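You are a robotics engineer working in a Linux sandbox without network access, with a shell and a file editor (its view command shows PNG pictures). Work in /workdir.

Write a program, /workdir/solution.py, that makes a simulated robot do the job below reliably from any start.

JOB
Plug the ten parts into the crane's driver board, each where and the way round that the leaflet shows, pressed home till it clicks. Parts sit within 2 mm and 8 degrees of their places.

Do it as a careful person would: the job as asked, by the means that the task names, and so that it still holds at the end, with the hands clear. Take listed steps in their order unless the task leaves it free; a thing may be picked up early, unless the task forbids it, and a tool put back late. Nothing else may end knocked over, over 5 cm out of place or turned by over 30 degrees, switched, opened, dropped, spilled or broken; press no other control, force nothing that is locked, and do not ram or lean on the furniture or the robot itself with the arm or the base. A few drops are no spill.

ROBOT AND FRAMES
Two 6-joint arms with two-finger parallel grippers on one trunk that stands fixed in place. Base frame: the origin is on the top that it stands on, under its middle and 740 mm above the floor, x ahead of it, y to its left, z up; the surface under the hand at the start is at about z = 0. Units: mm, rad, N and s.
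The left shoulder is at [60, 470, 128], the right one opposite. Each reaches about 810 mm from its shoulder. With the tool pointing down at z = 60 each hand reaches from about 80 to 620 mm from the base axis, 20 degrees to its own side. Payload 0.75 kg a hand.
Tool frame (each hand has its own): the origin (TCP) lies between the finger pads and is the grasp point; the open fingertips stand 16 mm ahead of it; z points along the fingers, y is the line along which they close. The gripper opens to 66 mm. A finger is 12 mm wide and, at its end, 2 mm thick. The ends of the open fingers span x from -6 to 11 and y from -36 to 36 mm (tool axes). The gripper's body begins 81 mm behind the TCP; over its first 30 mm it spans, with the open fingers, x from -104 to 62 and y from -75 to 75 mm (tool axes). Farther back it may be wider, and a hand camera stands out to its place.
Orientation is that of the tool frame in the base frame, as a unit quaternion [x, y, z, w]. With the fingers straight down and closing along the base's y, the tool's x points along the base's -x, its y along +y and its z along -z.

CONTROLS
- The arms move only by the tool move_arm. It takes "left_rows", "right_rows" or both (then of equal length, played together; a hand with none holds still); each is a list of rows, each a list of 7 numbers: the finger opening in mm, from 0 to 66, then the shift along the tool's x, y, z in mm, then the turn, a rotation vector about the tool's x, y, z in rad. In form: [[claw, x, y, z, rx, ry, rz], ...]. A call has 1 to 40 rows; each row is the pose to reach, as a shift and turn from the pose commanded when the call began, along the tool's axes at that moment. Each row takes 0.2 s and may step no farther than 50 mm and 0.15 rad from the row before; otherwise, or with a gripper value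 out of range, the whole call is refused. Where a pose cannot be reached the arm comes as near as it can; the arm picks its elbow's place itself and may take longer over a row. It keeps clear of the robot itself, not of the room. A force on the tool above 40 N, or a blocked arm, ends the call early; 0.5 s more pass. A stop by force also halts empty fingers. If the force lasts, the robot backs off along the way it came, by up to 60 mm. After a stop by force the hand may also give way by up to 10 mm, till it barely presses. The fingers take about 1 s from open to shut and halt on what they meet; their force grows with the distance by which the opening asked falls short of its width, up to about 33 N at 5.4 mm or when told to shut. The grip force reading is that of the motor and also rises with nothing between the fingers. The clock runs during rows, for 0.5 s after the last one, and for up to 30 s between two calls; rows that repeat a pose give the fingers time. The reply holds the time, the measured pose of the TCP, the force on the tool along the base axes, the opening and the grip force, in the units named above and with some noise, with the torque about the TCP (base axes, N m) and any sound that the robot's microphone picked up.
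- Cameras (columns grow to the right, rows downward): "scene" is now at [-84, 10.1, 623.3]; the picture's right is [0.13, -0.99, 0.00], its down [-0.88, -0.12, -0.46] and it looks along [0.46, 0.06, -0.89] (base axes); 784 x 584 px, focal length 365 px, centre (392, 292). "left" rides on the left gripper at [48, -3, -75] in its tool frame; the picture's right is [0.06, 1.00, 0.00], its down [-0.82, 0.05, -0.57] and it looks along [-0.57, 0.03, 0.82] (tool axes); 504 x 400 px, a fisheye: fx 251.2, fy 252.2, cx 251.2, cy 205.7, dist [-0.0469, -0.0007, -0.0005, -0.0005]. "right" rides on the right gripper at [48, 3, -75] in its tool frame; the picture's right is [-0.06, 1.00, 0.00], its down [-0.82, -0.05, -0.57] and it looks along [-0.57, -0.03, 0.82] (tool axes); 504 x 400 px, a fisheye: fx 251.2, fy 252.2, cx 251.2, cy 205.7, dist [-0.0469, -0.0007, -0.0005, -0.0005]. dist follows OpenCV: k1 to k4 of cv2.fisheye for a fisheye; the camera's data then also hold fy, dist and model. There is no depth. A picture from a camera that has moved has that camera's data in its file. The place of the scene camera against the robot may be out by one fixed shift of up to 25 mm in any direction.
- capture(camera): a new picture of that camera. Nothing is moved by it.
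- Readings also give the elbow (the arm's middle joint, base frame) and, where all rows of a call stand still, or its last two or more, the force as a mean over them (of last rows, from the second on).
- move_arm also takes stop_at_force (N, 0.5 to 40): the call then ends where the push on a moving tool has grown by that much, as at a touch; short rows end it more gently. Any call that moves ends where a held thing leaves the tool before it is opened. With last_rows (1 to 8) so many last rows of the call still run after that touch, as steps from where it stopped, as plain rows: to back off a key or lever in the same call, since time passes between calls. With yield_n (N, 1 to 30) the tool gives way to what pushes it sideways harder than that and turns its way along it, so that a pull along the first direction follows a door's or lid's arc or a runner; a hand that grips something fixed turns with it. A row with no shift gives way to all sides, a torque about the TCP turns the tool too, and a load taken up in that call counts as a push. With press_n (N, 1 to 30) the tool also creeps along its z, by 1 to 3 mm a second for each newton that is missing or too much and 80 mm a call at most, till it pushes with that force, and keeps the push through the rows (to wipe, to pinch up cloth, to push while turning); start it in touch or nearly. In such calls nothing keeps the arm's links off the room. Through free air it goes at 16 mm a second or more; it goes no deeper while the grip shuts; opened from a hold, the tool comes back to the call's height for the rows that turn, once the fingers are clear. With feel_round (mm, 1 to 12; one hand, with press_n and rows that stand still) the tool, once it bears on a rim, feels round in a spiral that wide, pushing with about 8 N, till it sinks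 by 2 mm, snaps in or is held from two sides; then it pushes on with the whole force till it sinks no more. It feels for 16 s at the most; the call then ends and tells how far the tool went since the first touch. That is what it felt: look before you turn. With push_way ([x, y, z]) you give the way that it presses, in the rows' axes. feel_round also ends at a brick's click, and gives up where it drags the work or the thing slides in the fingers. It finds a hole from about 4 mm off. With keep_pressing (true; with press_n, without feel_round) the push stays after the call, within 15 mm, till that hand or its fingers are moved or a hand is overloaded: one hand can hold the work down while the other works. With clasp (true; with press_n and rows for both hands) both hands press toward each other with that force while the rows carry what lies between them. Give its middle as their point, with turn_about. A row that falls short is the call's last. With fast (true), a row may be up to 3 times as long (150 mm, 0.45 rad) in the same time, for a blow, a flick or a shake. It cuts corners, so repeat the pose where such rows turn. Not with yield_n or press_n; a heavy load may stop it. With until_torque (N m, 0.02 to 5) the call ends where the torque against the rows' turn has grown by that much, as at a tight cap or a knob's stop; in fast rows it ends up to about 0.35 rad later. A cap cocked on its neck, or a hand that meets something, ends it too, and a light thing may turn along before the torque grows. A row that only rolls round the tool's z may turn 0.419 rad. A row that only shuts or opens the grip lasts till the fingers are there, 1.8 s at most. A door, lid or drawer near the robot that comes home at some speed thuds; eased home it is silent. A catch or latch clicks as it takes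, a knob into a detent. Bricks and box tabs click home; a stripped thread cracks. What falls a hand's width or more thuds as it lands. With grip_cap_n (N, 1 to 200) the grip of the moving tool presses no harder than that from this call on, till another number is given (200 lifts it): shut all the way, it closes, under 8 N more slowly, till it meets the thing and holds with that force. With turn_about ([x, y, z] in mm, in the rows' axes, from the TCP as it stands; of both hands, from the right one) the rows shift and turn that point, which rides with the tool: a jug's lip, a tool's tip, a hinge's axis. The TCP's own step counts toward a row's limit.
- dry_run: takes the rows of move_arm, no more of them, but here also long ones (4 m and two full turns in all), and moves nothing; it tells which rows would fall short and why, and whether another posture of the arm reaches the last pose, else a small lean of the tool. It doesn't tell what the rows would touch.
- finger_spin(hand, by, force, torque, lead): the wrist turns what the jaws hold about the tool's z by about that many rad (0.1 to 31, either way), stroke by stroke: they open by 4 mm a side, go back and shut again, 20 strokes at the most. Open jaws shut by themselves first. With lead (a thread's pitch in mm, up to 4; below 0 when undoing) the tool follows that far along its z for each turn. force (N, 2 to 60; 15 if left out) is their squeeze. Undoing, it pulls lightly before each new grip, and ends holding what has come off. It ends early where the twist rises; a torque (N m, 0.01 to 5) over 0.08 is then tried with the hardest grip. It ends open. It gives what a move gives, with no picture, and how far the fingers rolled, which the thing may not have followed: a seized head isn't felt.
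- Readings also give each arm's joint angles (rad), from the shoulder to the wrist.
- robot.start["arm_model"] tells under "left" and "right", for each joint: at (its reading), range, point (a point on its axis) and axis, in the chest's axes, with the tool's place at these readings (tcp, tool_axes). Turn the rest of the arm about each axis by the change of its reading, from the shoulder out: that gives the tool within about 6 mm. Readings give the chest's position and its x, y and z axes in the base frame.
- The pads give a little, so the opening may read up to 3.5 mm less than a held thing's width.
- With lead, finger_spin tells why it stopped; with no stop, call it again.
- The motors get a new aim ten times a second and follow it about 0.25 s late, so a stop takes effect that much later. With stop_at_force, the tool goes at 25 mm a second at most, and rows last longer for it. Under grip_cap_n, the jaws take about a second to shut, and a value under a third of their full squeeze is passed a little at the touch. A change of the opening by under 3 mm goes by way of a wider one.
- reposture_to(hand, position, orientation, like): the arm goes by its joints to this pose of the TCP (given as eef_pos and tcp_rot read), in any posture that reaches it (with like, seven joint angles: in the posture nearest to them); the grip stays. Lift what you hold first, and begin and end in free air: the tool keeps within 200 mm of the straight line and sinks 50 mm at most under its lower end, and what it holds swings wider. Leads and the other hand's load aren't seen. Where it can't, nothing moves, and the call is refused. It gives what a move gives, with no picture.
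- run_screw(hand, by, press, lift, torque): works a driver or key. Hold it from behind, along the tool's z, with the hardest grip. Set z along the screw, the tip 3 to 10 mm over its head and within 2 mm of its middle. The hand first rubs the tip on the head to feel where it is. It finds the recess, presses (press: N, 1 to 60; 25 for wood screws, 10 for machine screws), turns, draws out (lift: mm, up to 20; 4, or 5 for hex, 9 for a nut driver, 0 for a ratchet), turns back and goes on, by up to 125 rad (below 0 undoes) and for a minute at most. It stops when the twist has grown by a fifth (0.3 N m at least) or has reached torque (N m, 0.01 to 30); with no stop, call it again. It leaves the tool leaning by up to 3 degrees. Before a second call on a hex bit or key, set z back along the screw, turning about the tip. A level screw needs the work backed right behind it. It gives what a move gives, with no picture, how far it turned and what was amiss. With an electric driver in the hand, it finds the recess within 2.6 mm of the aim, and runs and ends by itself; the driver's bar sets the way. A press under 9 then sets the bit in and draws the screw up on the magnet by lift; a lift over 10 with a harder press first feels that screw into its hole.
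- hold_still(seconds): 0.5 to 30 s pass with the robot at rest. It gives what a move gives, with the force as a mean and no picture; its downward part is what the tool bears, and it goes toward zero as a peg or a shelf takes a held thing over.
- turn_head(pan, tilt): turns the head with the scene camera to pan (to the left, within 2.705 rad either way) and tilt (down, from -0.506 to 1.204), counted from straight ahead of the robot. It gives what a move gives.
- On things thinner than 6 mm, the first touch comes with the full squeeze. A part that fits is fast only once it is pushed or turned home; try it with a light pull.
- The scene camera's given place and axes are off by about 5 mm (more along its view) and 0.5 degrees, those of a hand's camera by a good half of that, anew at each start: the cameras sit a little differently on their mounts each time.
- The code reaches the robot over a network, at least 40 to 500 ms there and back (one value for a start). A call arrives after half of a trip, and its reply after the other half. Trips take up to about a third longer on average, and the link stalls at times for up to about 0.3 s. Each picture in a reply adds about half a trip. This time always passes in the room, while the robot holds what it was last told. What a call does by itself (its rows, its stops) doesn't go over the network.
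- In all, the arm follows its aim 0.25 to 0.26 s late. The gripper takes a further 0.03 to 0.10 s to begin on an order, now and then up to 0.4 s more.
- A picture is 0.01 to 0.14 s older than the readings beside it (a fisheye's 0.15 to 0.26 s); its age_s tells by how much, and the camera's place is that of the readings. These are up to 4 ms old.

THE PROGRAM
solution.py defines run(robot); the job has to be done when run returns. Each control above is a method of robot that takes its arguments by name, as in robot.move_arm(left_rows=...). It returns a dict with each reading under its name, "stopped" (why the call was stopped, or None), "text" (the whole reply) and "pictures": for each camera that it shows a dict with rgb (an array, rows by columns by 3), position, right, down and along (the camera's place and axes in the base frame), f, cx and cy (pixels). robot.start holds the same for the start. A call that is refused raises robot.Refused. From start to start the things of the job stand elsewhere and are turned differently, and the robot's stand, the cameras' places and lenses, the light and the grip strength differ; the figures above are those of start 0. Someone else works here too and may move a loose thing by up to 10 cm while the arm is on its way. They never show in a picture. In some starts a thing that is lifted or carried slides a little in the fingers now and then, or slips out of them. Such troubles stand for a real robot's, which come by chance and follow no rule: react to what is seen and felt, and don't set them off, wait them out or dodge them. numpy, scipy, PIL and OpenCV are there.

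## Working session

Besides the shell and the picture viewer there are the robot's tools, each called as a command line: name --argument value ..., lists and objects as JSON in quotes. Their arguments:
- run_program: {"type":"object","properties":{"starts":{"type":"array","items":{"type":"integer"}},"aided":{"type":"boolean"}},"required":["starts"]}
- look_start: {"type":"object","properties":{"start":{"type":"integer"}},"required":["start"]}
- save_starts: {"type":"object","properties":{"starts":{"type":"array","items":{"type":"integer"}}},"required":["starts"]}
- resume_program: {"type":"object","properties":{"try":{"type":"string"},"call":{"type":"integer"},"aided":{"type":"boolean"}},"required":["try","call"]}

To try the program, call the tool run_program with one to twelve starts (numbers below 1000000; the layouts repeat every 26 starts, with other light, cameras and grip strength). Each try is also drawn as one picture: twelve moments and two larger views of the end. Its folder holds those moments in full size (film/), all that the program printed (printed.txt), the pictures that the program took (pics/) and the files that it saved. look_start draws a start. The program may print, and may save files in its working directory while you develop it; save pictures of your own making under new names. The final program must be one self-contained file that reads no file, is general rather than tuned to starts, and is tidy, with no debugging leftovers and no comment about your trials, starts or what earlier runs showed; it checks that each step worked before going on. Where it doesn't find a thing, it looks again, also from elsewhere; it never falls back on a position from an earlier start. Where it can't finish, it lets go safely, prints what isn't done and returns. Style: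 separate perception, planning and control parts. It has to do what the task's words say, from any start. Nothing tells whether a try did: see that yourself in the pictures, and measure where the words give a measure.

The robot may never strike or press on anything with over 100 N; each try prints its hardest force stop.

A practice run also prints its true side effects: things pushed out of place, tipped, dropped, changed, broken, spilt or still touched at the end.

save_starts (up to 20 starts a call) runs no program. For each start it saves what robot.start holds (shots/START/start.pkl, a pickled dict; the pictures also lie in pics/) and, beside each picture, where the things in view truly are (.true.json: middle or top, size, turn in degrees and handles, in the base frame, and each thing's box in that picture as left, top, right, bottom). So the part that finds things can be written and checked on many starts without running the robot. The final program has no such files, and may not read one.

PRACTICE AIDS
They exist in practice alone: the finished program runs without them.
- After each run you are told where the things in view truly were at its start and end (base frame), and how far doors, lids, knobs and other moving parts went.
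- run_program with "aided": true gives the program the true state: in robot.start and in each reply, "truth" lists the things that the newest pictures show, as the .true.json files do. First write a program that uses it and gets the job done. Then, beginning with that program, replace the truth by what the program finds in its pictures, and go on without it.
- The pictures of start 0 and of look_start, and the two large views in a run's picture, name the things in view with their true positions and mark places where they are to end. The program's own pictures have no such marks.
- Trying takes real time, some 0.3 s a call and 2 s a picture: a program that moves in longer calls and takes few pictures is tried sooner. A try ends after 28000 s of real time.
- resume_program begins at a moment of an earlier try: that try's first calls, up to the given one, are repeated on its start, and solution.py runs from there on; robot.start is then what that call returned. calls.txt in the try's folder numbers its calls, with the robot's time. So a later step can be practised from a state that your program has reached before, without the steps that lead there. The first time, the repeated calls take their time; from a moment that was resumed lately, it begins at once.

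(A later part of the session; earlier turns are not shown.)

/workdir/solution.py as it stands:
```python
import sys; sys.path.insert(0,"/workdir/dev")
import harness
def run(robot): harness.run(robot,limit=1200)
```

```bash
cd /workdir && ./mk final && wc solution.py && awk 'length>120' solution.py | wc -l && sed -n 1,620p solution.py
```

```text
  2478  14384 124098 solution.py
0
"""Plug the ten parts into the crane's driver board, in the leaflet's order.

The file has five parts:
  geometry     small helpers for poses
  models       the shapes of the parts, the board and the hand, and the arm's kinematics
  perception   finding the board, the parts and the fingers in pictures; calibration
  planning     clearance checks, grasps, and regrasps for parts that lie the wrong way
  control      arm motion, picking, placing, plugging, and the job as a whole
Lengths are in mm and angles in rad. A pose is a 4 x 4 matrix; `a_in_b` maps a's points to b.
"""
import base64
import contextlib
import heapq
import itertools
import operator
import re
import zlib
from dataclasses import dataclass

import cv2
import numpy as np
from scipy.spatial.transform import Rotation

cv2.setNumThreads(1)

# ======================================================================================
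# Geometry
# ======================================================================================

DEG = np.pi / 180
EYE = np.eye(3)
X, Y, Z = EYE
HALF_TURN = np.diag([-1.0, -1.0, 1.0, 1.0])
FIRST = operator.itemgetter(0)


def rot(vector):
    """The rotation matrix of a rotation vector."""
    return cv2.Rodrigues(np.asarray(vector, float))[0]


def rots(axis, angles):
    """The rotation matrices of an array of angles about one axis."""
    angles, along = np.asarray(angles)[..., None, None], np.outer(axis, axis)
    return along + np.cos(angles) * (EYE - along) + np.sin(angles) * (rot(axis * np.pi / 2) - along)


def rotvec(matrix):
    return Rotation.from_matrix(matrix[:3, :3]).as_rotvec()


def turn_angle(a, b):
    """The angle between the orientations of two poses or rotation matrices."""
    return np.arccos(np.clip((np.sum(a[:3, :3] * b[:3, :3]) - 1) / 2, -1, 1))


def pose(turn=EYE, shift=(0, 0, 0)):
    out = np.eye(4)
    out[:3, :3], out[:3, 3] = turn, shift
    return out


def invert(frame):
    return pose(frame[:3, :3].T, -frame[:3, :3].T @ frame[:3, 3])


def apply(frame, points):
    return np.asarray(points) @ frame[:3, :3].T + frame[:3, 3]


def shifted(frame, shift):
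    return pose(frame[:3, :3], frame[:3, 3] + shift)


def turned(frame, turn, about):
    """A pose turned about a point, both given in the outer frame."""
    return pose(turn, about - turn @ about) @ frame


def nudge(step):
    """The pose of a six-vector: shift, then rotation vector."""
    return pose(rot(step[3:6]), step[:3])


def difference(a, b):
    """The six-vector that takes pose a to pose b, in a's axes."""
    step = invert(a) @ b
    return np.r_[step[:3, 3], rotvec(step)]


def norm(vectors):
    return np.sqrt(np.sum(np.square(vectors), -1))


def unit(vectors):
    return vectors / (norm(vectors)[..., None] + 1e-12)


def swing(a, b):
    """The least rotation that takes direction a to direction b."""
    axis = np.cross(a, b)
    if norm(axis) < 1e-6:
        axis = 1e-9 * np.cross(a, EYE[np.argmin(np.abs(a))])
    return rot(axis / norm(axis) * np.arctan2(norm(axis), a @ b))


def heading(vectors):
    return np.arctan2(vectors[..., 1], vectors[..., 0])


def wrap(angle):
    return (angle + np.pi) % (2 * np.pi) - np.pi


def box_corners(low, high):
    return np.array(list(itertools.product(*zip(low, high))), float)


def box_distance(points, low, high):
    """Signed distance from points to an axis-aligned box."""
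    beyond = np.maximum(low - points, points - high)
    return norm(np.maximum(beyond, 0)) + np.minimum(beyond.max(-1), 0)


def peak_offset(before, at, after):
    """Where between its neighbours a sampled maximum lies."""
    return np.clip(0.5 * (before - after) / np.minimum(before - 2 * at + after, -1e-9), -1, 1)


def hidden_by(points, eye, lows, highs):
    """Which points have one of the axis-aligned boxes between them and the eye."""
    rate = 1 / (eye - points + 1e-9).T[:, None]
    first = (np.transpose(lows)[..., None] - points.T[:, None]) * rate
    second = (np.transpose(highs)[..., None] - points.T[:, None]) * rate
    enter = np.maximum(np.minimum(first, second).max(0), 0)
    leave = np.minimum(np.maximum(first, second).min(0), 1)
    return np.any(enter < leave, 0)


# ======================================================================================
# Models
# ======================================================================================

# ---- The parts (z up from the tips of the pins, x and y as the board's when plugged in) ----

AIR, BODY, RIBS, DARK, METAL, PINS, TAB = range(7)  # how a piece looks; BODY is the part's own colour


class Piece:
    """A box or an upright cylinder. One with no thickness is a mark on another's face."""

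    def __init__(self, look, size, heights, at=(0, 0), round_=False):
        self.look = look
        self.low = np.r_[np.subtract(at, np.divide(size, 2)), heights[0]]
        self.high = np.r_[np.add(at, np.divide(size, 2)), heights[1]]
        self.round = round_
        self.flat = bool(np.any(self.low == self.high))
        self.facing = None
        if round_:
            angles = np.linspace(0, 2 * np.pi, 12 if size[0] < 8 else 36, endpoint=False)
            ring = np.c_[np.cos(angles), np.sin(angles)]
        else:
            ring = np.array([(1, 1), (-1, 1), (-1, -1), (1, -1)])
        self.ring = at + ring * size / 2
        self.corners = np.array([(*xy, z) for z in heights for xy in self.ring])

    def edges(self):
        """Each edge as its ends, and for both faces at it their normal and their extent."""
        bottom, top = np.split(self.corners, 2)
        rise = top[0] - bottom[0]
        for i in range(len(top)):
            side, before = top[i] - top[i - 1], top[i - 1] - top[i - 2]
            out = unit(np.cross(side, Z))
            inward = -out * (self.high - self.low)
            yield top[i - 1], top[i], Z, out, inward, -rise, False
            if rise[2] > 0:
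                yield bottom[i - 1], bottom[i], -Z, out, inward, rise, False
                yield bottom[i - 1], top[i - 1], unit(np.cross(before, Z)), out, -before, side, self.round


class Shape:
    """A part's pieces, with points along their edges for fitting it to pictures."""

    def __init__(self, pieces, seam=None, spacing=1.2):
        """At the height `seam` two pieces meet without a clear edge."""
        self.pieces = pieces
        self.solids = [p for p in pieces if not p.flat]
        self.corners = np.concatenate([p.corners for p in self.solids])
        self.low, self.high = self.corners.min(0), self.corners.max(0)
        self.centre = (self.low + self.high) / 2
        self.radius = norm(self.corners - self.centre).max()
        self.levels = sorted({p.low[2] for p in self.solids})
        rows = []
        for index, piece in enumerate(pieces):
            if piece.flat:
                piece.facing = (piece.low == piece.high) * np.sign(piece.low - self.centre)
            for a, b, *faces, smooth in piece.edges() if piece.look != PINS else ():
                if piece.flat:
                    faces = [piece.facing, 0 * Z, 0 * Z, 0 * Z]
                count = int(round(norm(b - a) / spacing + 0.3 * piece.round))
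                for share in (np.arange(count) + 0.5) / max(count, 1):
                    rows.append(np.r_[a + share * (b - a), unit(b - a), np.ravel(faces), smooth, index])
        rows = np.array([row for row in rows if row[2] != seam])
        rows = rows[np.unique(rows[:, :3].round(3), axis=0, return_index=True)[1]]
        self.points, self.along = rows[:, :3], rows[:, 3:6]
        self.normals, self.extents = rows[:, 6:12].reshape(-1, 2, 3), rows[:, 12:18].reshape(-1, 2, 3)
        self.smooth, self.owner = rows[:, 18] > 0, rows[:, 19].astype(int)
        boxes = [p for p in self.solids if p.look != PINS and not p.round]
        self.blocks = (np.reshape([p.low + 0.02 for p in boxes], (-1, 3)),
                       np.reshape([p.high - 0.02 for p in boxes], (-1, 3)))

    def visible_edges(self, eye):
        """The edge points seen from the eye, and which of their two faces are."""
        front = np.einsum("nfk,nk->nf", self.normals, eye - self.points) > 0
        index = np.flatnonzero(front.any(1) & ~(self.smooth & front.all(1)))
        index = index[~hidden_by(self.points[index], eye, *self.blocks)]
        return index, front[index]

    def far_to_near(self, eye):
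        level = np.searchsorted(self.levels, eye[2]) - 1
        solids = sorted(self.solids, reverse=True, key=lambda p: (
            abs(self.levels.index(p.low[2]) - level), np.hypot(*(p.low + p.high - 2 * eye)[:2])))
        return solids + [p for p in self.pieces if p.flat and p.facing @ (eye - p.low) > 0]


def module_pieces(size, pin_row, *on_top):
    length, offset = pin_row
    return [Piece(PINS, (length, 1), (0, 6.2), (0, -offset)), Piece(PINS, (length, 1), (0, 6.2), (0, offset)),
            Piece(DARK, np.subtract(size, 1), (6.2, 11.8)), Piece(BODY, size, (11.8, 14)), *on_top]


def plug_pieces(poles):
    pieces = [Piece(BODY, (5.08 * poles - 0.2, 9.7), (0, 5.8)), Piece(BODY, (5.08 * poles + 2.7, 13.7), (5.8, 20.7))]
    for x in 5.08 * (np.arange(poles) - (poles - 1) / 2):
        pieces.append(Piece(METAL, (3.5, 3.5), (21.3, 21.3), (x, 0), round_=True))
        pieces += [Piece(DARK, (3.4, 0), (9.8, 14.2), (x, y)) for y in (-7, 7)]
    return pieces


@dataclass(eq=False)
class Kind:
    """A sort of part."""
    name: str
    shape: Shape
    tint: tuple  # of its body, see tint()
    turns: int  # in how many ways round it looks and fits the same
    ups: tuple  # its axes that may point up when it lies about
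    girth: tuple  # its widths along x and y where it is gripped
    waist: float  # the height at which it is gripped

    def middle(self, part):
        return apply(part, self.shape.centre)

    def bottom(self, part):
        return apply(part, self.shape.corners)[:, 2].min()

    def block(self, part):
        return part, self.shape.low, self.shape.high

    def lying(self, up, yaw, place):
        """Its pose when it lies with that axis up on a point of the floor."""
        part = pose(rot(Z * yaw) @ swing(up, Z), place) @ pose(shift=-self.shape.centre)
        return shifted(part, Z * (place[2] - self.bottom(part)))

    def slants(self):
        """Its directions, some 25 degrees apart, that may point up when it leans on something."""
        ups = list(self.ups)
        for up in unit(np.array(list(itertools.product((0, 1, -1, 0.45, -0.45), repeat=3))[1:])):
            if max(np.max(ups @ same[:3, :3] @ up) for same in self.alike(np.eye(4))) < np.cos(20 * DEG):
                ups.append(up)
        return ups[len(self.ups):]

    def alike(self, part):
        """The poses that cannot be told from this one."""
        return [part @ pose(rot(Z * 2 * np.pi * turn / self.turns)) for turn in range(self.turns)]

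    def flipped(self, part):
        """The other poses in which its body fills the same space."""
        body = max((p for p in self.shape.solids if p.look in (BODY, RIBS)), key=lambda p: np.prod(p.high - p.low))
        middle = self.shape.centre if body.round else (body.low + body.high) / 2
        return [part @ turned(np.eye(4), rot(axis * np.pi), middle) for axis in EYE[:1 if self.turns > 1 else 3]]

    def apart(self, part, other):
        """The angle by which two of its poses differ."""
        return min(turn_angle(same, other) for same in self.alike(part))


ANY_SIDE = (Z, -Z, X, -X, Y, -Y)
PROCESSOR = Kind("processor module", Shape(module_pieces(
    (44, 20), (38, 7.62), Piece(METAL, (7.5, 7.6), (14, 18.2), (-18.7, 0)),
    Piece(DARK, (9, 9), (14, 15.2), (2.5, 0)), Piece(METAL, (4.1, 4.1), (14, 15.7), (15, 0)))),
    (-0.3, -0.45), 1, ANY_SIDE, (44, 20), 11.3)
AMPLIFIER = Kind("amplifier module", Shape(module_pieces(
    (22, 17), (18, 6.35), Piece(METAL, (12, 12.1), (14, 23.3), (-3, 0)),
    Piece(METAL, (4.8, 5.6), (14, 17.5), (7.5, 0)))),
    (0.72, 0.0), 1, ANY_SIDE, (22, 17), 11.3)
DISPLAY = Kind("display module", Shape(module_pieces(
    (38, 26), (20, 10.16), Piece(DARK, (33.8, 15.8), (14, 16.5), (0, -3)),
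    Piece(TAB, (16.1, 5), (14, 16.5), (0, 9.5)))),
    (0.35, -0.62), 1, ANY_SIDE, (38, 26), 11.3)
FUSE = Kind("flat fuse", Shape([
    Piece(METAL, (5.1, 0.7), (0, 5.9), (-4.9, 0)), Piece(METAL, (5.1, 0.7), (0, 5.9), (4.9, 0)),
    Piece(BODY, (18.6, 4.7), (5.9, 18.9))]),
    (0.2, 0.65), 2, (Y, -Z, X), (19, 5), 12.6)
SHORT_PLUG = Kind("short terminal plug", Shape(plug_pieces(2)),
                  (-0.62, 0.5), 2, (Z, -Z, X, Y), (13.2, 14), 13.5)
LONG_PLUG = Kind("long terminal plug", Shape(plug_pieces(5)),
                 (-0.62, 0.5), 2, (Z, -Z, X, Y), (28.4, 14), 13.5)
RELAY = Kind("plug-in relay", Shape([
    Piece(PINS, (1, 20), (0, 6), (-4, 0)), Piece(PINS, (1, 20), (0, 6), (4, 0)),
    Piece(BODY, (13.7, 27.6), (6, 27.9))]),
    (0.5, 0.33), 2, (Z, -Z, X, Y), (14, 28), 18.0)
KNOB = Kind("speed knob", Shape([
    Piece(RIBS, (18.6, 18.6), (0, 10), round_=True), Piece(METAL, (17.7, 17.7), (10, 15.8), round_=True),
    Piece(BODY, (17.7, 17.7), (15.8, 15.8), round_=True), Piece(BODY, (18.6, 18.6), (0, 0), round_=True),
    Piece(DARK, (6.6, 6.6), (0, 0), round_=True)], seam=10),
    (0.02, -0.02), 12, (Z, -Z, X), (19, 19), 8.0)


# ---- The board (x along its print, z up from the printed face) -------------------------

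BOARD_TOP = 19.0  # over the table
BOARD_HALF = np.array([95.0, 60.0])
PLATE = (np.array([-110.0, -75.0, -BOARD_TOP]), np.array([110.0, 75.0, -10.0]))
PRINT_SCALE = 4  # pixels per mm
PRINTED_WORDS = (  # one bit per pixel, deflated
    "eNrtnb9uG7kWxg+XF+EWC3PLLQxzH2HLFIa4j3IfwaULYTiCCpV6BD9KKKhwue3tQq2KlKGRIjRC8eyhNrb+BQvM7MxF"
    "ivMzUlCOPw0PPx6SMwMSgGEYhmEYhmEYhmEYhmEYhmEYhmEYhmEYhmEYhmEYhmEY5rshy6KwBShg2+HVBS7oB2GL3oUx"
    "5Nc4R/SICdMIwcFtFojRIY4jvylQMLniMJ/+RuYB5F1AIGWbDZbT31CLy1b/S3kTXUuRseQfPLt69DLog51k/fopYCeD"
    "6WKjpcAXiWd/KLEVSfujcgGPM+xkMFKluKwRqYHDmamoV6hw/D/bZ9xg7Na2mDUZ84+22DPrUG2sPIiJrLzDiB2Dj0lh"
    "cI+h0WdWcR7MLB538GAxNt3kFSaJ0W6Tk2cXRrVRm6MaNSIabG1HZ2IWu2QC4sOZvCkg41GNLCQKo/Ed5XGWbhX12/dn"
    "1iEtkY/kjZ9SVXXsGHvM0ytJ9V5cODOCK8cebuQWVUfjoynXEqJCefaHgrKQKcethCLiI3aKDvnt75hTcji7LrKSxhP5"
    "FUU/D5fvQOFxjtMhywHlbXscMJFkKjCgPJnwONKZujgl7qHU39hQu+4rt+Tid9itaf+xQwewR3nuhlysqfcNNOZX4x/3"
    "ojdQ3bvolpL/aZyPIE87KTXtbCh5cBFEhNEwpP3bePLCA8MwzHfPZFC132/Oym7AVCja/5r2tOyGHCTC3em0NtzZIReZ"
    "d3f6ZHi8iyYP2ZDxdEC2NPMdUJ7k0tmywww5Iidaj56W9YC3P2gifXM+sR5QXhXQ5+UB5WkWrdrT8pDyAr30J+UwpDyk"
    "KE6Mn6MecoJ0fytOnDm91WFA+WsNJzdrbrUeMulcSX+yZLlSjzigvKL16HGw34jPOKR14O7sNuITDtm2cNGPBA/ZDMMw"
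    "DMMwDMMw/18kwtfHPZKWfCYonO2Xfna//vt7Veii6nsHTaHHDBO4l/VRls0aV5jfCu9SfSTqinqAu/rCQNtX/gkRbDsR"
    "a0xgUeEGsdBiudQnc64+SJ5iMX0faCnMWJ+S29lmL7/AiIhton8Kk8UtholD3fclFonZYTTRhIQA5sM6gdPoMy6DTMUs"
    "njHeWFCh9JTPV3aedNJxSvI6CKqCxNA4GWWyerbbJWNaGW0/eZFBr7Kin4lrQUXIYGYUFQdJJv3om9LopRex702oXGte"
    "H3da4+uLOw60z9laaESW22AboxcBUt+bUA3I1EhyO7VfK9DbP1XIEwqIEUV8SZbU1xka1VPegqjvwPjqwQguGZzvitba"
    "6xZhR186X68oWMuezjQtVPlosRq/PnNeYVEfF0H5/dtDC/8Uar/qKU9BddgiXXU1/v6Jc/26dZTBeos4Dy66orHnLTQV"
    "qDN56pjvUvW22ZLxKQ/5RG4J5h2uoo2WulhPeRkpItT79TLX93PUc+27rQtTkVTUDxioU5Dxn1Nf4/9g6strj+tSu47Y"
    "kfEXwVA/SoKMv4pTlXQr0rRnznT6jw0ll88bpFYWbSmgZ1FHcj80eh3SRGZyZep7397ih9DY+ZfoyHziuVCgfVZJPWew"
    "y02YkP8pgFPVs9tq/BTMA+yieSTrIBpch4lIglIyNUrUum0E5okMfXNmjOoRJvd6TQOLo4wfgqZc4fYZ/149ekufauh7"
    "c5c8Jzz85xfh9xdMXexX2V7v359C/4tYeV2Hmd6vHZjX6zK5vr9n49dUfXiTQfZM9wzDMAzDMAzDMAzDMAzDMAzDMAzD"
    "MAzDMAzDMAzDMAzDMAzDMAzDMAzDMAzDMAzD/HtUCyKNJ2/qPh6y67aurp7a8/vFx1MA/b9DUbZgipzjuut+I7jBrb+/"
    "/HgBGsPbl6Lw1wbnHzB03RCkbtcTbi8//uAVpsn1i3y4qfucYDAdr96lqYs3l/KfgvITe/VSTvphlrBuZ9NR/seJzZen"
    "SbmnKIN+t3wpNxrb7Ap03VFjAjemXO7yYWMSUR6OnrJL9NZi23VHDQN6WaS/tOEU6uFfL99r6gZLDzbBfVf5ekrPRZVV"
    "acD5w/kumppVv18g3HaT1y2FYHZRZVF3m4ru1eZ0DVF9XKHvuP++CgI/h8veTnEx3r7aXJJt5OdgYse9XkQUdPGX+884"
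    "9DoctqsSyRbxJcrUdYum8nOB3HxDPqqgDkcDJYMiJShd91ByOIVvnADkKBhR7l7lpwp9bn5zXY1vcEL/Lj62iKssDtW6"
    "lVvMFl3XE2wUXp0c93QwesQ4fU0XN2JTdybDtmPOrwlZXsqrbJJN129eyxDr7mrYdjQ+WPjmaRJvz8PwsylCYvvTWOOV"
    "THWPLoZhGOZ7Yz9GjHG27X70Sm5T9BOOdHgcTdsQlzvMI8ovMuI48rLKz7PFcYIvqvwKzWCnAF7McetM6P1YbVvPtk3u"
    "I460lKYZG80KP+XxrPMxmycso8nPio4jOhNGNP5+9bVFHMn4gH+CqRv8jpQxradJrR1N/is/AcMwDMMwDDMkfwGZSmby")
WORD_PATCHES = [(62, 28), (74, 28), (-76, 26), (-41, 26), (26, 18), (-6, 18), (-76, 4), (-63, 4),
                (-49, 4), (-36, 4), (-22, 4), (-8, 4), (17, -44), (27, -44), (-60, -44),
                (-12, -44), (48, -52)]
PRINTED_DOTS = [
    (15.39, 53.87), (38.84, 52.27), (-27.20, 49.92), (11.01, 48.49), (39.97, 48.22),
    (7.55, 32.83), (-51.81, 25.21), (-56.47, 24.70), (5.08, 20.08), (-77.78, 19.46),
    (-40.18, 17.80), (-85.37, 16.14), (-13.70, 14.65), (12.06, 12.18), (-29.60, 9.57),
    (28.65, 8.43), (-53.85, -3.72), (20.18, -6.76), (-31.15, -10.21), (-29.81, -17.83),
    (42.37, -21.97), (-28.58, -30.27), (-33.08, -31.63)]


@dataclass(eq=False)
class Socket:
    """A place on the board. The socket is a block of that size, with its mouth on top."""
    label: str
    kind: Kind
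    at: tuple
    size: tuple
    mouth: float = 7.0
    depth: float = 6.0

    def seat(self, lift=0.0):
        """The pose on the board of a part that is home, or so far above."""
        return pose(shift=(*self.at, self.mouth - self.depth + lift))

    def block(self):
        half = np.divide(self.size, 2)
        return pose(shift=(*self.at, 0)), np.r_[-half, 0], np.r_[half, self.mouth]


SOCKETS = (  # in the leaflet's order
    Socket("CPU", PROCESSOR, (-60, -28), (42.4, 20.4)),
    Socket("SLEW", AMPLIFIER, (-12, -28), (22, 18)),
    Socket("HOIST", AMPLIFIER, (22, -28), (22, 18)),
    Socket("display", DISPLAY, (66, 0), (24.4, 25.6)),
    Socket("FUSE", FUSE, (-42, 42), (20, 7.5)),
    Socket("5 V", SHORT_PLUG, (-76, 42), (14.2, 14.2)),
    Socket("SERVOS", LONG_PLUG, (68, 44), (29.4, 14.2)),
    Socket("K1", RELAY, (-6, 36), (13.2, 24.4)),
    Socket("K2", RELAY, (26, 36), (13.2, 24.4)),
    Socket("SPEED", KNOB, (68, -42), (6, 6), 16.5, 9.5))


# ---- Other things on the table ---------------------------------------------------------

MAT_HALF, MAT_TOP = np.array([115.0, 110.0]), 6.0
LEAFLET_LEAN = 33 * DEG
WOOD_CHROMA = np.array([0.205, 0.34])  # see chroma()
ROBOT_BLOCKS = [(pose(rot(Z * turn), (x, y, 0)), np.array([-long, -short, 0]), np.array([long, short, height]))
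                for x, y, long, short, height in ((0, 0, 30, 18, 700), (0, 0, 52, 32, 10),
                                                  (60, 470, 125, 80, 30), (60, -470, 125, 80, 30),
                                                  (60, 470, 75, 50, 160), (60, -470, 75, 50, 160))
                for turn in (0, np.pi / 2)]


# ---- The arm -------------------------------------------------------------------------

TOOL_DOWN = np.diag([-1.0, 1.0, -1.0])


class Kinematics:
    """A six-joint arm with a ball wrist. Its roll joints count anticlockwise on both arms."""

    def __init__(self, start, side):
        model = {key: np.array(value) for key, value in start["arm_model"][side].items()}
        used = [0, 1, 3, 4, 5, 6]
        shoulder, elbow, wrist = model["point"][[1, 3, 5]]
        self.shoulder = shoulder + start["chest position"]
        self.upper, self.fore = norm(elbow - shoulder), norm(wrist - elbow)
        self.hand = norm(model["tcp"] - wrist)
        self.crank = np.arcsin((elbow - shoulder) @ np.cross(model["axis"][1], Z) / self.upper)
        self.crank -= model["at"][1]
        self.low, self.high = model["range"][used].T + np.array([[0.08], [-0.08]])
        self.low[2], self.low[4] = self.crank + 0.42, 0.3  # keep off the two singular postures

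    def links(self, q):
        """Elbow, wrist and tool pose at the joint angles q."""
        turn = rot(Z * q[0])
        lean = q[1] + self.crank
        elbow = self.shoulder + turn @ [self.upper * np.sin(lean), 0, self.upper * np.cos(lean)]
        turn = turn @ rot(Y * (q[1] + q[2]))
        wrist = elbow + turn[:, 2] * self.fore
        turn = turn @ rot(Z * q[3]) @ rot(Y * q[4]) @ rot(Z * q[5])
        return elbow, wrist, pose(turn, wrist + turn[:, 2] * self.hand)

    def forward(self, q):
        return self.links(q)[2]

    def inverse(self, tools):
        """Joint angles with the elbow up, for one pose or many; straight where a pose is too far."""
        wrist = tools[..., :3, 3] - self.hand * tools[..., :3, 2] - self.shoulder
        cosine = (norm(wrist) ** 2 - self.upper ** 2 - self.fore ** 2) / (2 * self.upper * self.fore)
        bend = np.arccos(np.clip(cosine, -1, 1))
        lean = np.arctan2(norm(wrist[..., :2]), wrist[..., 2])
        lean -= np.arctan2(self.fore * np.sin(bend), self.upper + self.fore * np.cos(bend))
        rest = rots(-Y, lean + bend) @ rots(-Z, heading(wrist)) @ tools[..., :3, :3]
        return np.stack([heading(wrist), lean - self.crank, bend + self.crank, heading(rest[..., 2]),
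                         np.arccos(np.clip(rest[..., 2, 2], -1, 1)), heading(rest[..., 2, :] * [-1, 1, 1])], -1)

    def leeway(self, q):
        """How far the joint that is nearest to a limit is from it."""
        return np.minimum(q - self.low, self.high - q).min(-1)


# ---- The hand (in the tool's frame) ----------------------------------------------------

FINGER_TIP = np.array([3.0, 0.0, 15.8])  # midway between the ends of the fingers
FINGER_CUTS = np.array([  # z; least and most x; inner and outer y, beyond half the opening
    (-81, -36, 30, 7.5, 30), (-55, -30, 29, 7, 29.5), (-42, -24.3, 21, 5.8, 27),
    (-30, -19.7, 18.3, 4.6, 22), (15.8, -2.2, 8.2, 0, 1.5)])
HAND_BLOCKS = (((36, -12, -95), (62, 12, -68)), ((-40, -75, -115), (40, 75, -81)),
               ((-104, -35, -130), (-40, 35, -83)), ((-50, -45, -235), (50, 45, -115)))
FINGER_HALF = 5.2  # half the width of a finger's end
WIDE_OPEN, RELEASE = 66.0, 7.0  # the full opening, and how far the fingers open on the board


def finger_sections(opening, levels):
    """The corners of both fingers' sections at those z (2 x levels x 4 x 3)."""
    back, front, inner, outer = (np.interp(levels, FINGER_CUTS[:, 0], cut) for cut in FINGER_CUTS.T[1:])
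    one = np.array([(x, y + opening / 2, levels) for x in (back, front) for y in (inner, outer)])
    return one.transpose(2, 0, 1) * np.reshape([(1, 1, 1), (1, -1, 1)], (2, 1, 1, 3))


def box_surface(low, high, spacing):
    grid = np.array(list(itertools.product(*(
        np.linspace(a, b, int(np.ceil((b - a) / spacing)) + 1) for a, b in zip(low, high)))))
    return grid[box_distance(grid, np.array(low), np.array(high)) > -1e-6]


HAND_BODY = np.concatenate([box_surface(low, high, 22) for low, high in HAND_BLOCKS])


def hand_points(opening, load=None):
    """Points on the surface of the hand and its load, and the room that each should be left."""
    corners = finger_sections(opening, FINGER_TIP[2] - np.r_[0:24:4, 24:96:9])
    fingers = np.concatenate([corners, (corners[:, :, :2] + corners[:, :, 2:]) / 2], 2).reshape(-1, 3)
    points = np.concatenate([fingers, HAND_BODY] + ([] if load is None else [load]))
    return points, np.interp(norm(points - FINGER_TIP), (20, 110, 200), (0.5, 7, 15))


OPEN_HAND = hand_points(WIDE_OPEN)


# ======================================================================================
# Perception
# ======================================================================================

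def chroma(rgb):
    """The logarithms of red over green and of green over blue."""
    return -np.diff(np.log(np.asarray(rgb, np.float32) + 4))


class Picture:
    """One picture with its lens. `pose` is the best known pose of the camera."""

    def __init__(self, data, gains=1.0):
        self.rgb = np.rint(data["rgb"] * gains).astype(np.uint8)
        self.burnt = data["rgb"][..., 0] > 247
        self.focal = np.array([data["f"], data.get("fy", data["f"])])
        self.centre = np.array([data["cx"], data["cy"]])
        self.bend = np.r_[np.array(data["dist"])[::-1], 1] if data.get("model") == "fisheye" else None
        axes = np.array([data["right"], data["down"], data["along"]]).T
        self.read_pose = pose(rot(rotvec(axes)), data["position"])
        self.pose = self.read_pose
        self.hidden = np.zeros(self.rgb.shape[:2], np.uint8)  # where the own fingers are

    def pixels(self, points):
        """Where points in the camera's frame show."""
        if self.bend is None:
            return points[..., :2] / np.maximum(points[..., 2:], 1e-3) * self.focal + self.centre
        off_axis = norm(points[..., :2]) + 1e-9
        angle = np.arctan2(off_axis, points[..., 2])
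        scale = angle * np.polyval(self.bend, np.minimum(angle, 1.5) ** 2) / off_axis
        return points[..., :2] * scale[..., None] * self.focal + self.centre

    def rays(self, pixels):
        """The directions of pixels in the camera's frame."""
        flat = (np.asarray(pixels, float) - self.centre) / self.focal
        radius = norm(flat)
        angle = np.arctan(radius)
        if self.bend is not None:
            for _ in range(7):
                angle = radius / np.polyval(self.bend, angle ** 2)
        return np.concatenate([unit(flat) * np.sin(angle)[..., None], np.cos(angle)[..., None]], -1)

    def on_level(self, pixels, height):
        """Where the rays of pixels meet the level plane at that height."""
        rays = self.rays(pixels) @ self.pose[:3, :3].T
        return self.pose[:3, 3] + rays * (height - self.pose[2, 3]) / np.minimum(rays[..., 2:], -1e-3)

    def shows(self, pixels, border=2):
        """Which pixels lie inside the picture's frame and circle, and clear of the fingers."""
        size = np.array(self.rgb.shape[1::-1])
        inside = np.all((pixels > border) & (pixels < size - 1 - border), -1)
        if self.bend is not None:
            inside &= norm((pixels - self.centre) / self.focal) < 0.97
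        at = np.clip(np.rint(pixels), 0, size - 1).astype(int)
        return inside & (self.hidden[at[..., 1], at[..., 0]] == 0)

    def motion(self, thing_in_camera, points):
        """Pixels of a thing's points, and how they move with a nudge of the thing (n x 2 x 6)."""
        seen = apply(thing_in_camera, points)
        pixels = self.pixels(seen)
        slide = (self.pixels(seen[:, None] + 0.01 * thing_in_camera[:3, :3].T) - pixels[:, None]) * 100
        slide = slide.transpose(0, 2, 1)
        return pixels, np.concatenate([slide, np.cross(points[:, None], slide)], 2)


def sample(image, pixels, how=cv2.INTER_LINEAR):
    """Image values at an (n x m x 2) array of pixels."""
    return cv2.remap(image, pixels.astype(np.float32), None, how, borderMode=cv2.BORDER_REPLICATE)


def white_balance(data):
    """The gains that take a camera's colour cast out, going by the wood that it shows."""
    picture = Picture(data)
    table = np.stack(np.meshgrid(np.arange(70, 640, 5), np.arange(-420, 260, 5), [0]), -1)[:, :, 0]
    pixels = picture.pixels(apply(invert(picture.pose), table))
    rgb = sample(cv2.blur(picture.rgb, (3, 3)), pixels)[picture.shows(pixels)]
    casts = chroma(rgb[(rgb.max(1) < 248) & (rgb[:, 1] > 70)]) - WOOD_CHROMA
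    casts = casts[norm(casts) < 0.25]
    cast = np.zeros(2)
    if len(casts) > 300:
        cast = np.median(casts[casts[:, 1] > np.percentile(casts[:, 1], 85) - 0.15], axis=0)
    gains = np.exp([-cast[0], 0, cast[1]])
    return gains / gains.max()


# ---- The table as a whole --------------------------------------------------------------

def tint(rgb):
    """Red less green and green less blue, as shares of the brightness."""
    rgb = np.asarray(rgb, np.float32)
    return -np.diff(rgb) / (rgb.max(-1, keepdims=True) + 8)


def ramp(values, zero, one):
    return np.clip((values - zero) / (one - zero), 0, 1)


def disc(diameter):
    return cv2.getStructuringElement(cv2.MORPH_ELLIPSE, (int(diameter) | 1,) * 2)


def opened(mask, diameter):
    return cv2.morphologyEx(mask.astype(np.uint8), cv2.MORPH_OPEN, disc(diameter)) > 0


def grown(mask, diameter):
    return cv2.dilate(mask.astype(np.uint8), disc(diameter)) > 0


def patches(mask, least=1):
    """The connected patches of a mask with at least so many cells, the largest first."""
    _, labels, stats, _ = cv2.connectedComponentsWithStats(mask.astype(np.uint8))
    sizes = stats[1:, cv2.CC_STAT_AREA]
    return (labels == label + 1 for label in np.argsort(-sizes) if sizes[label] >= least)


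class TableView:
    """A picture flattened onto the table: what is wood, what is mat, and what lies on them."""

    CELL = 2.0
    HUES = {  # per kind: the middle and half width of its hue in degrees, least saturation, area
        PROCESSOR: (220, 22, 0.2, 650), AMPLIFIER: (0, 16, 0.3, 170), DISPLAY: (282, 28, 0.17, 400),
        FUSE: (53, 11, 0.15, 250), SHORT_PLUG: (120, 42, 0.18, 250), LONG_PLUG: (120, 42, 0.18, 400),
        RELAY: (24, 11, 0.5, 700)}
```

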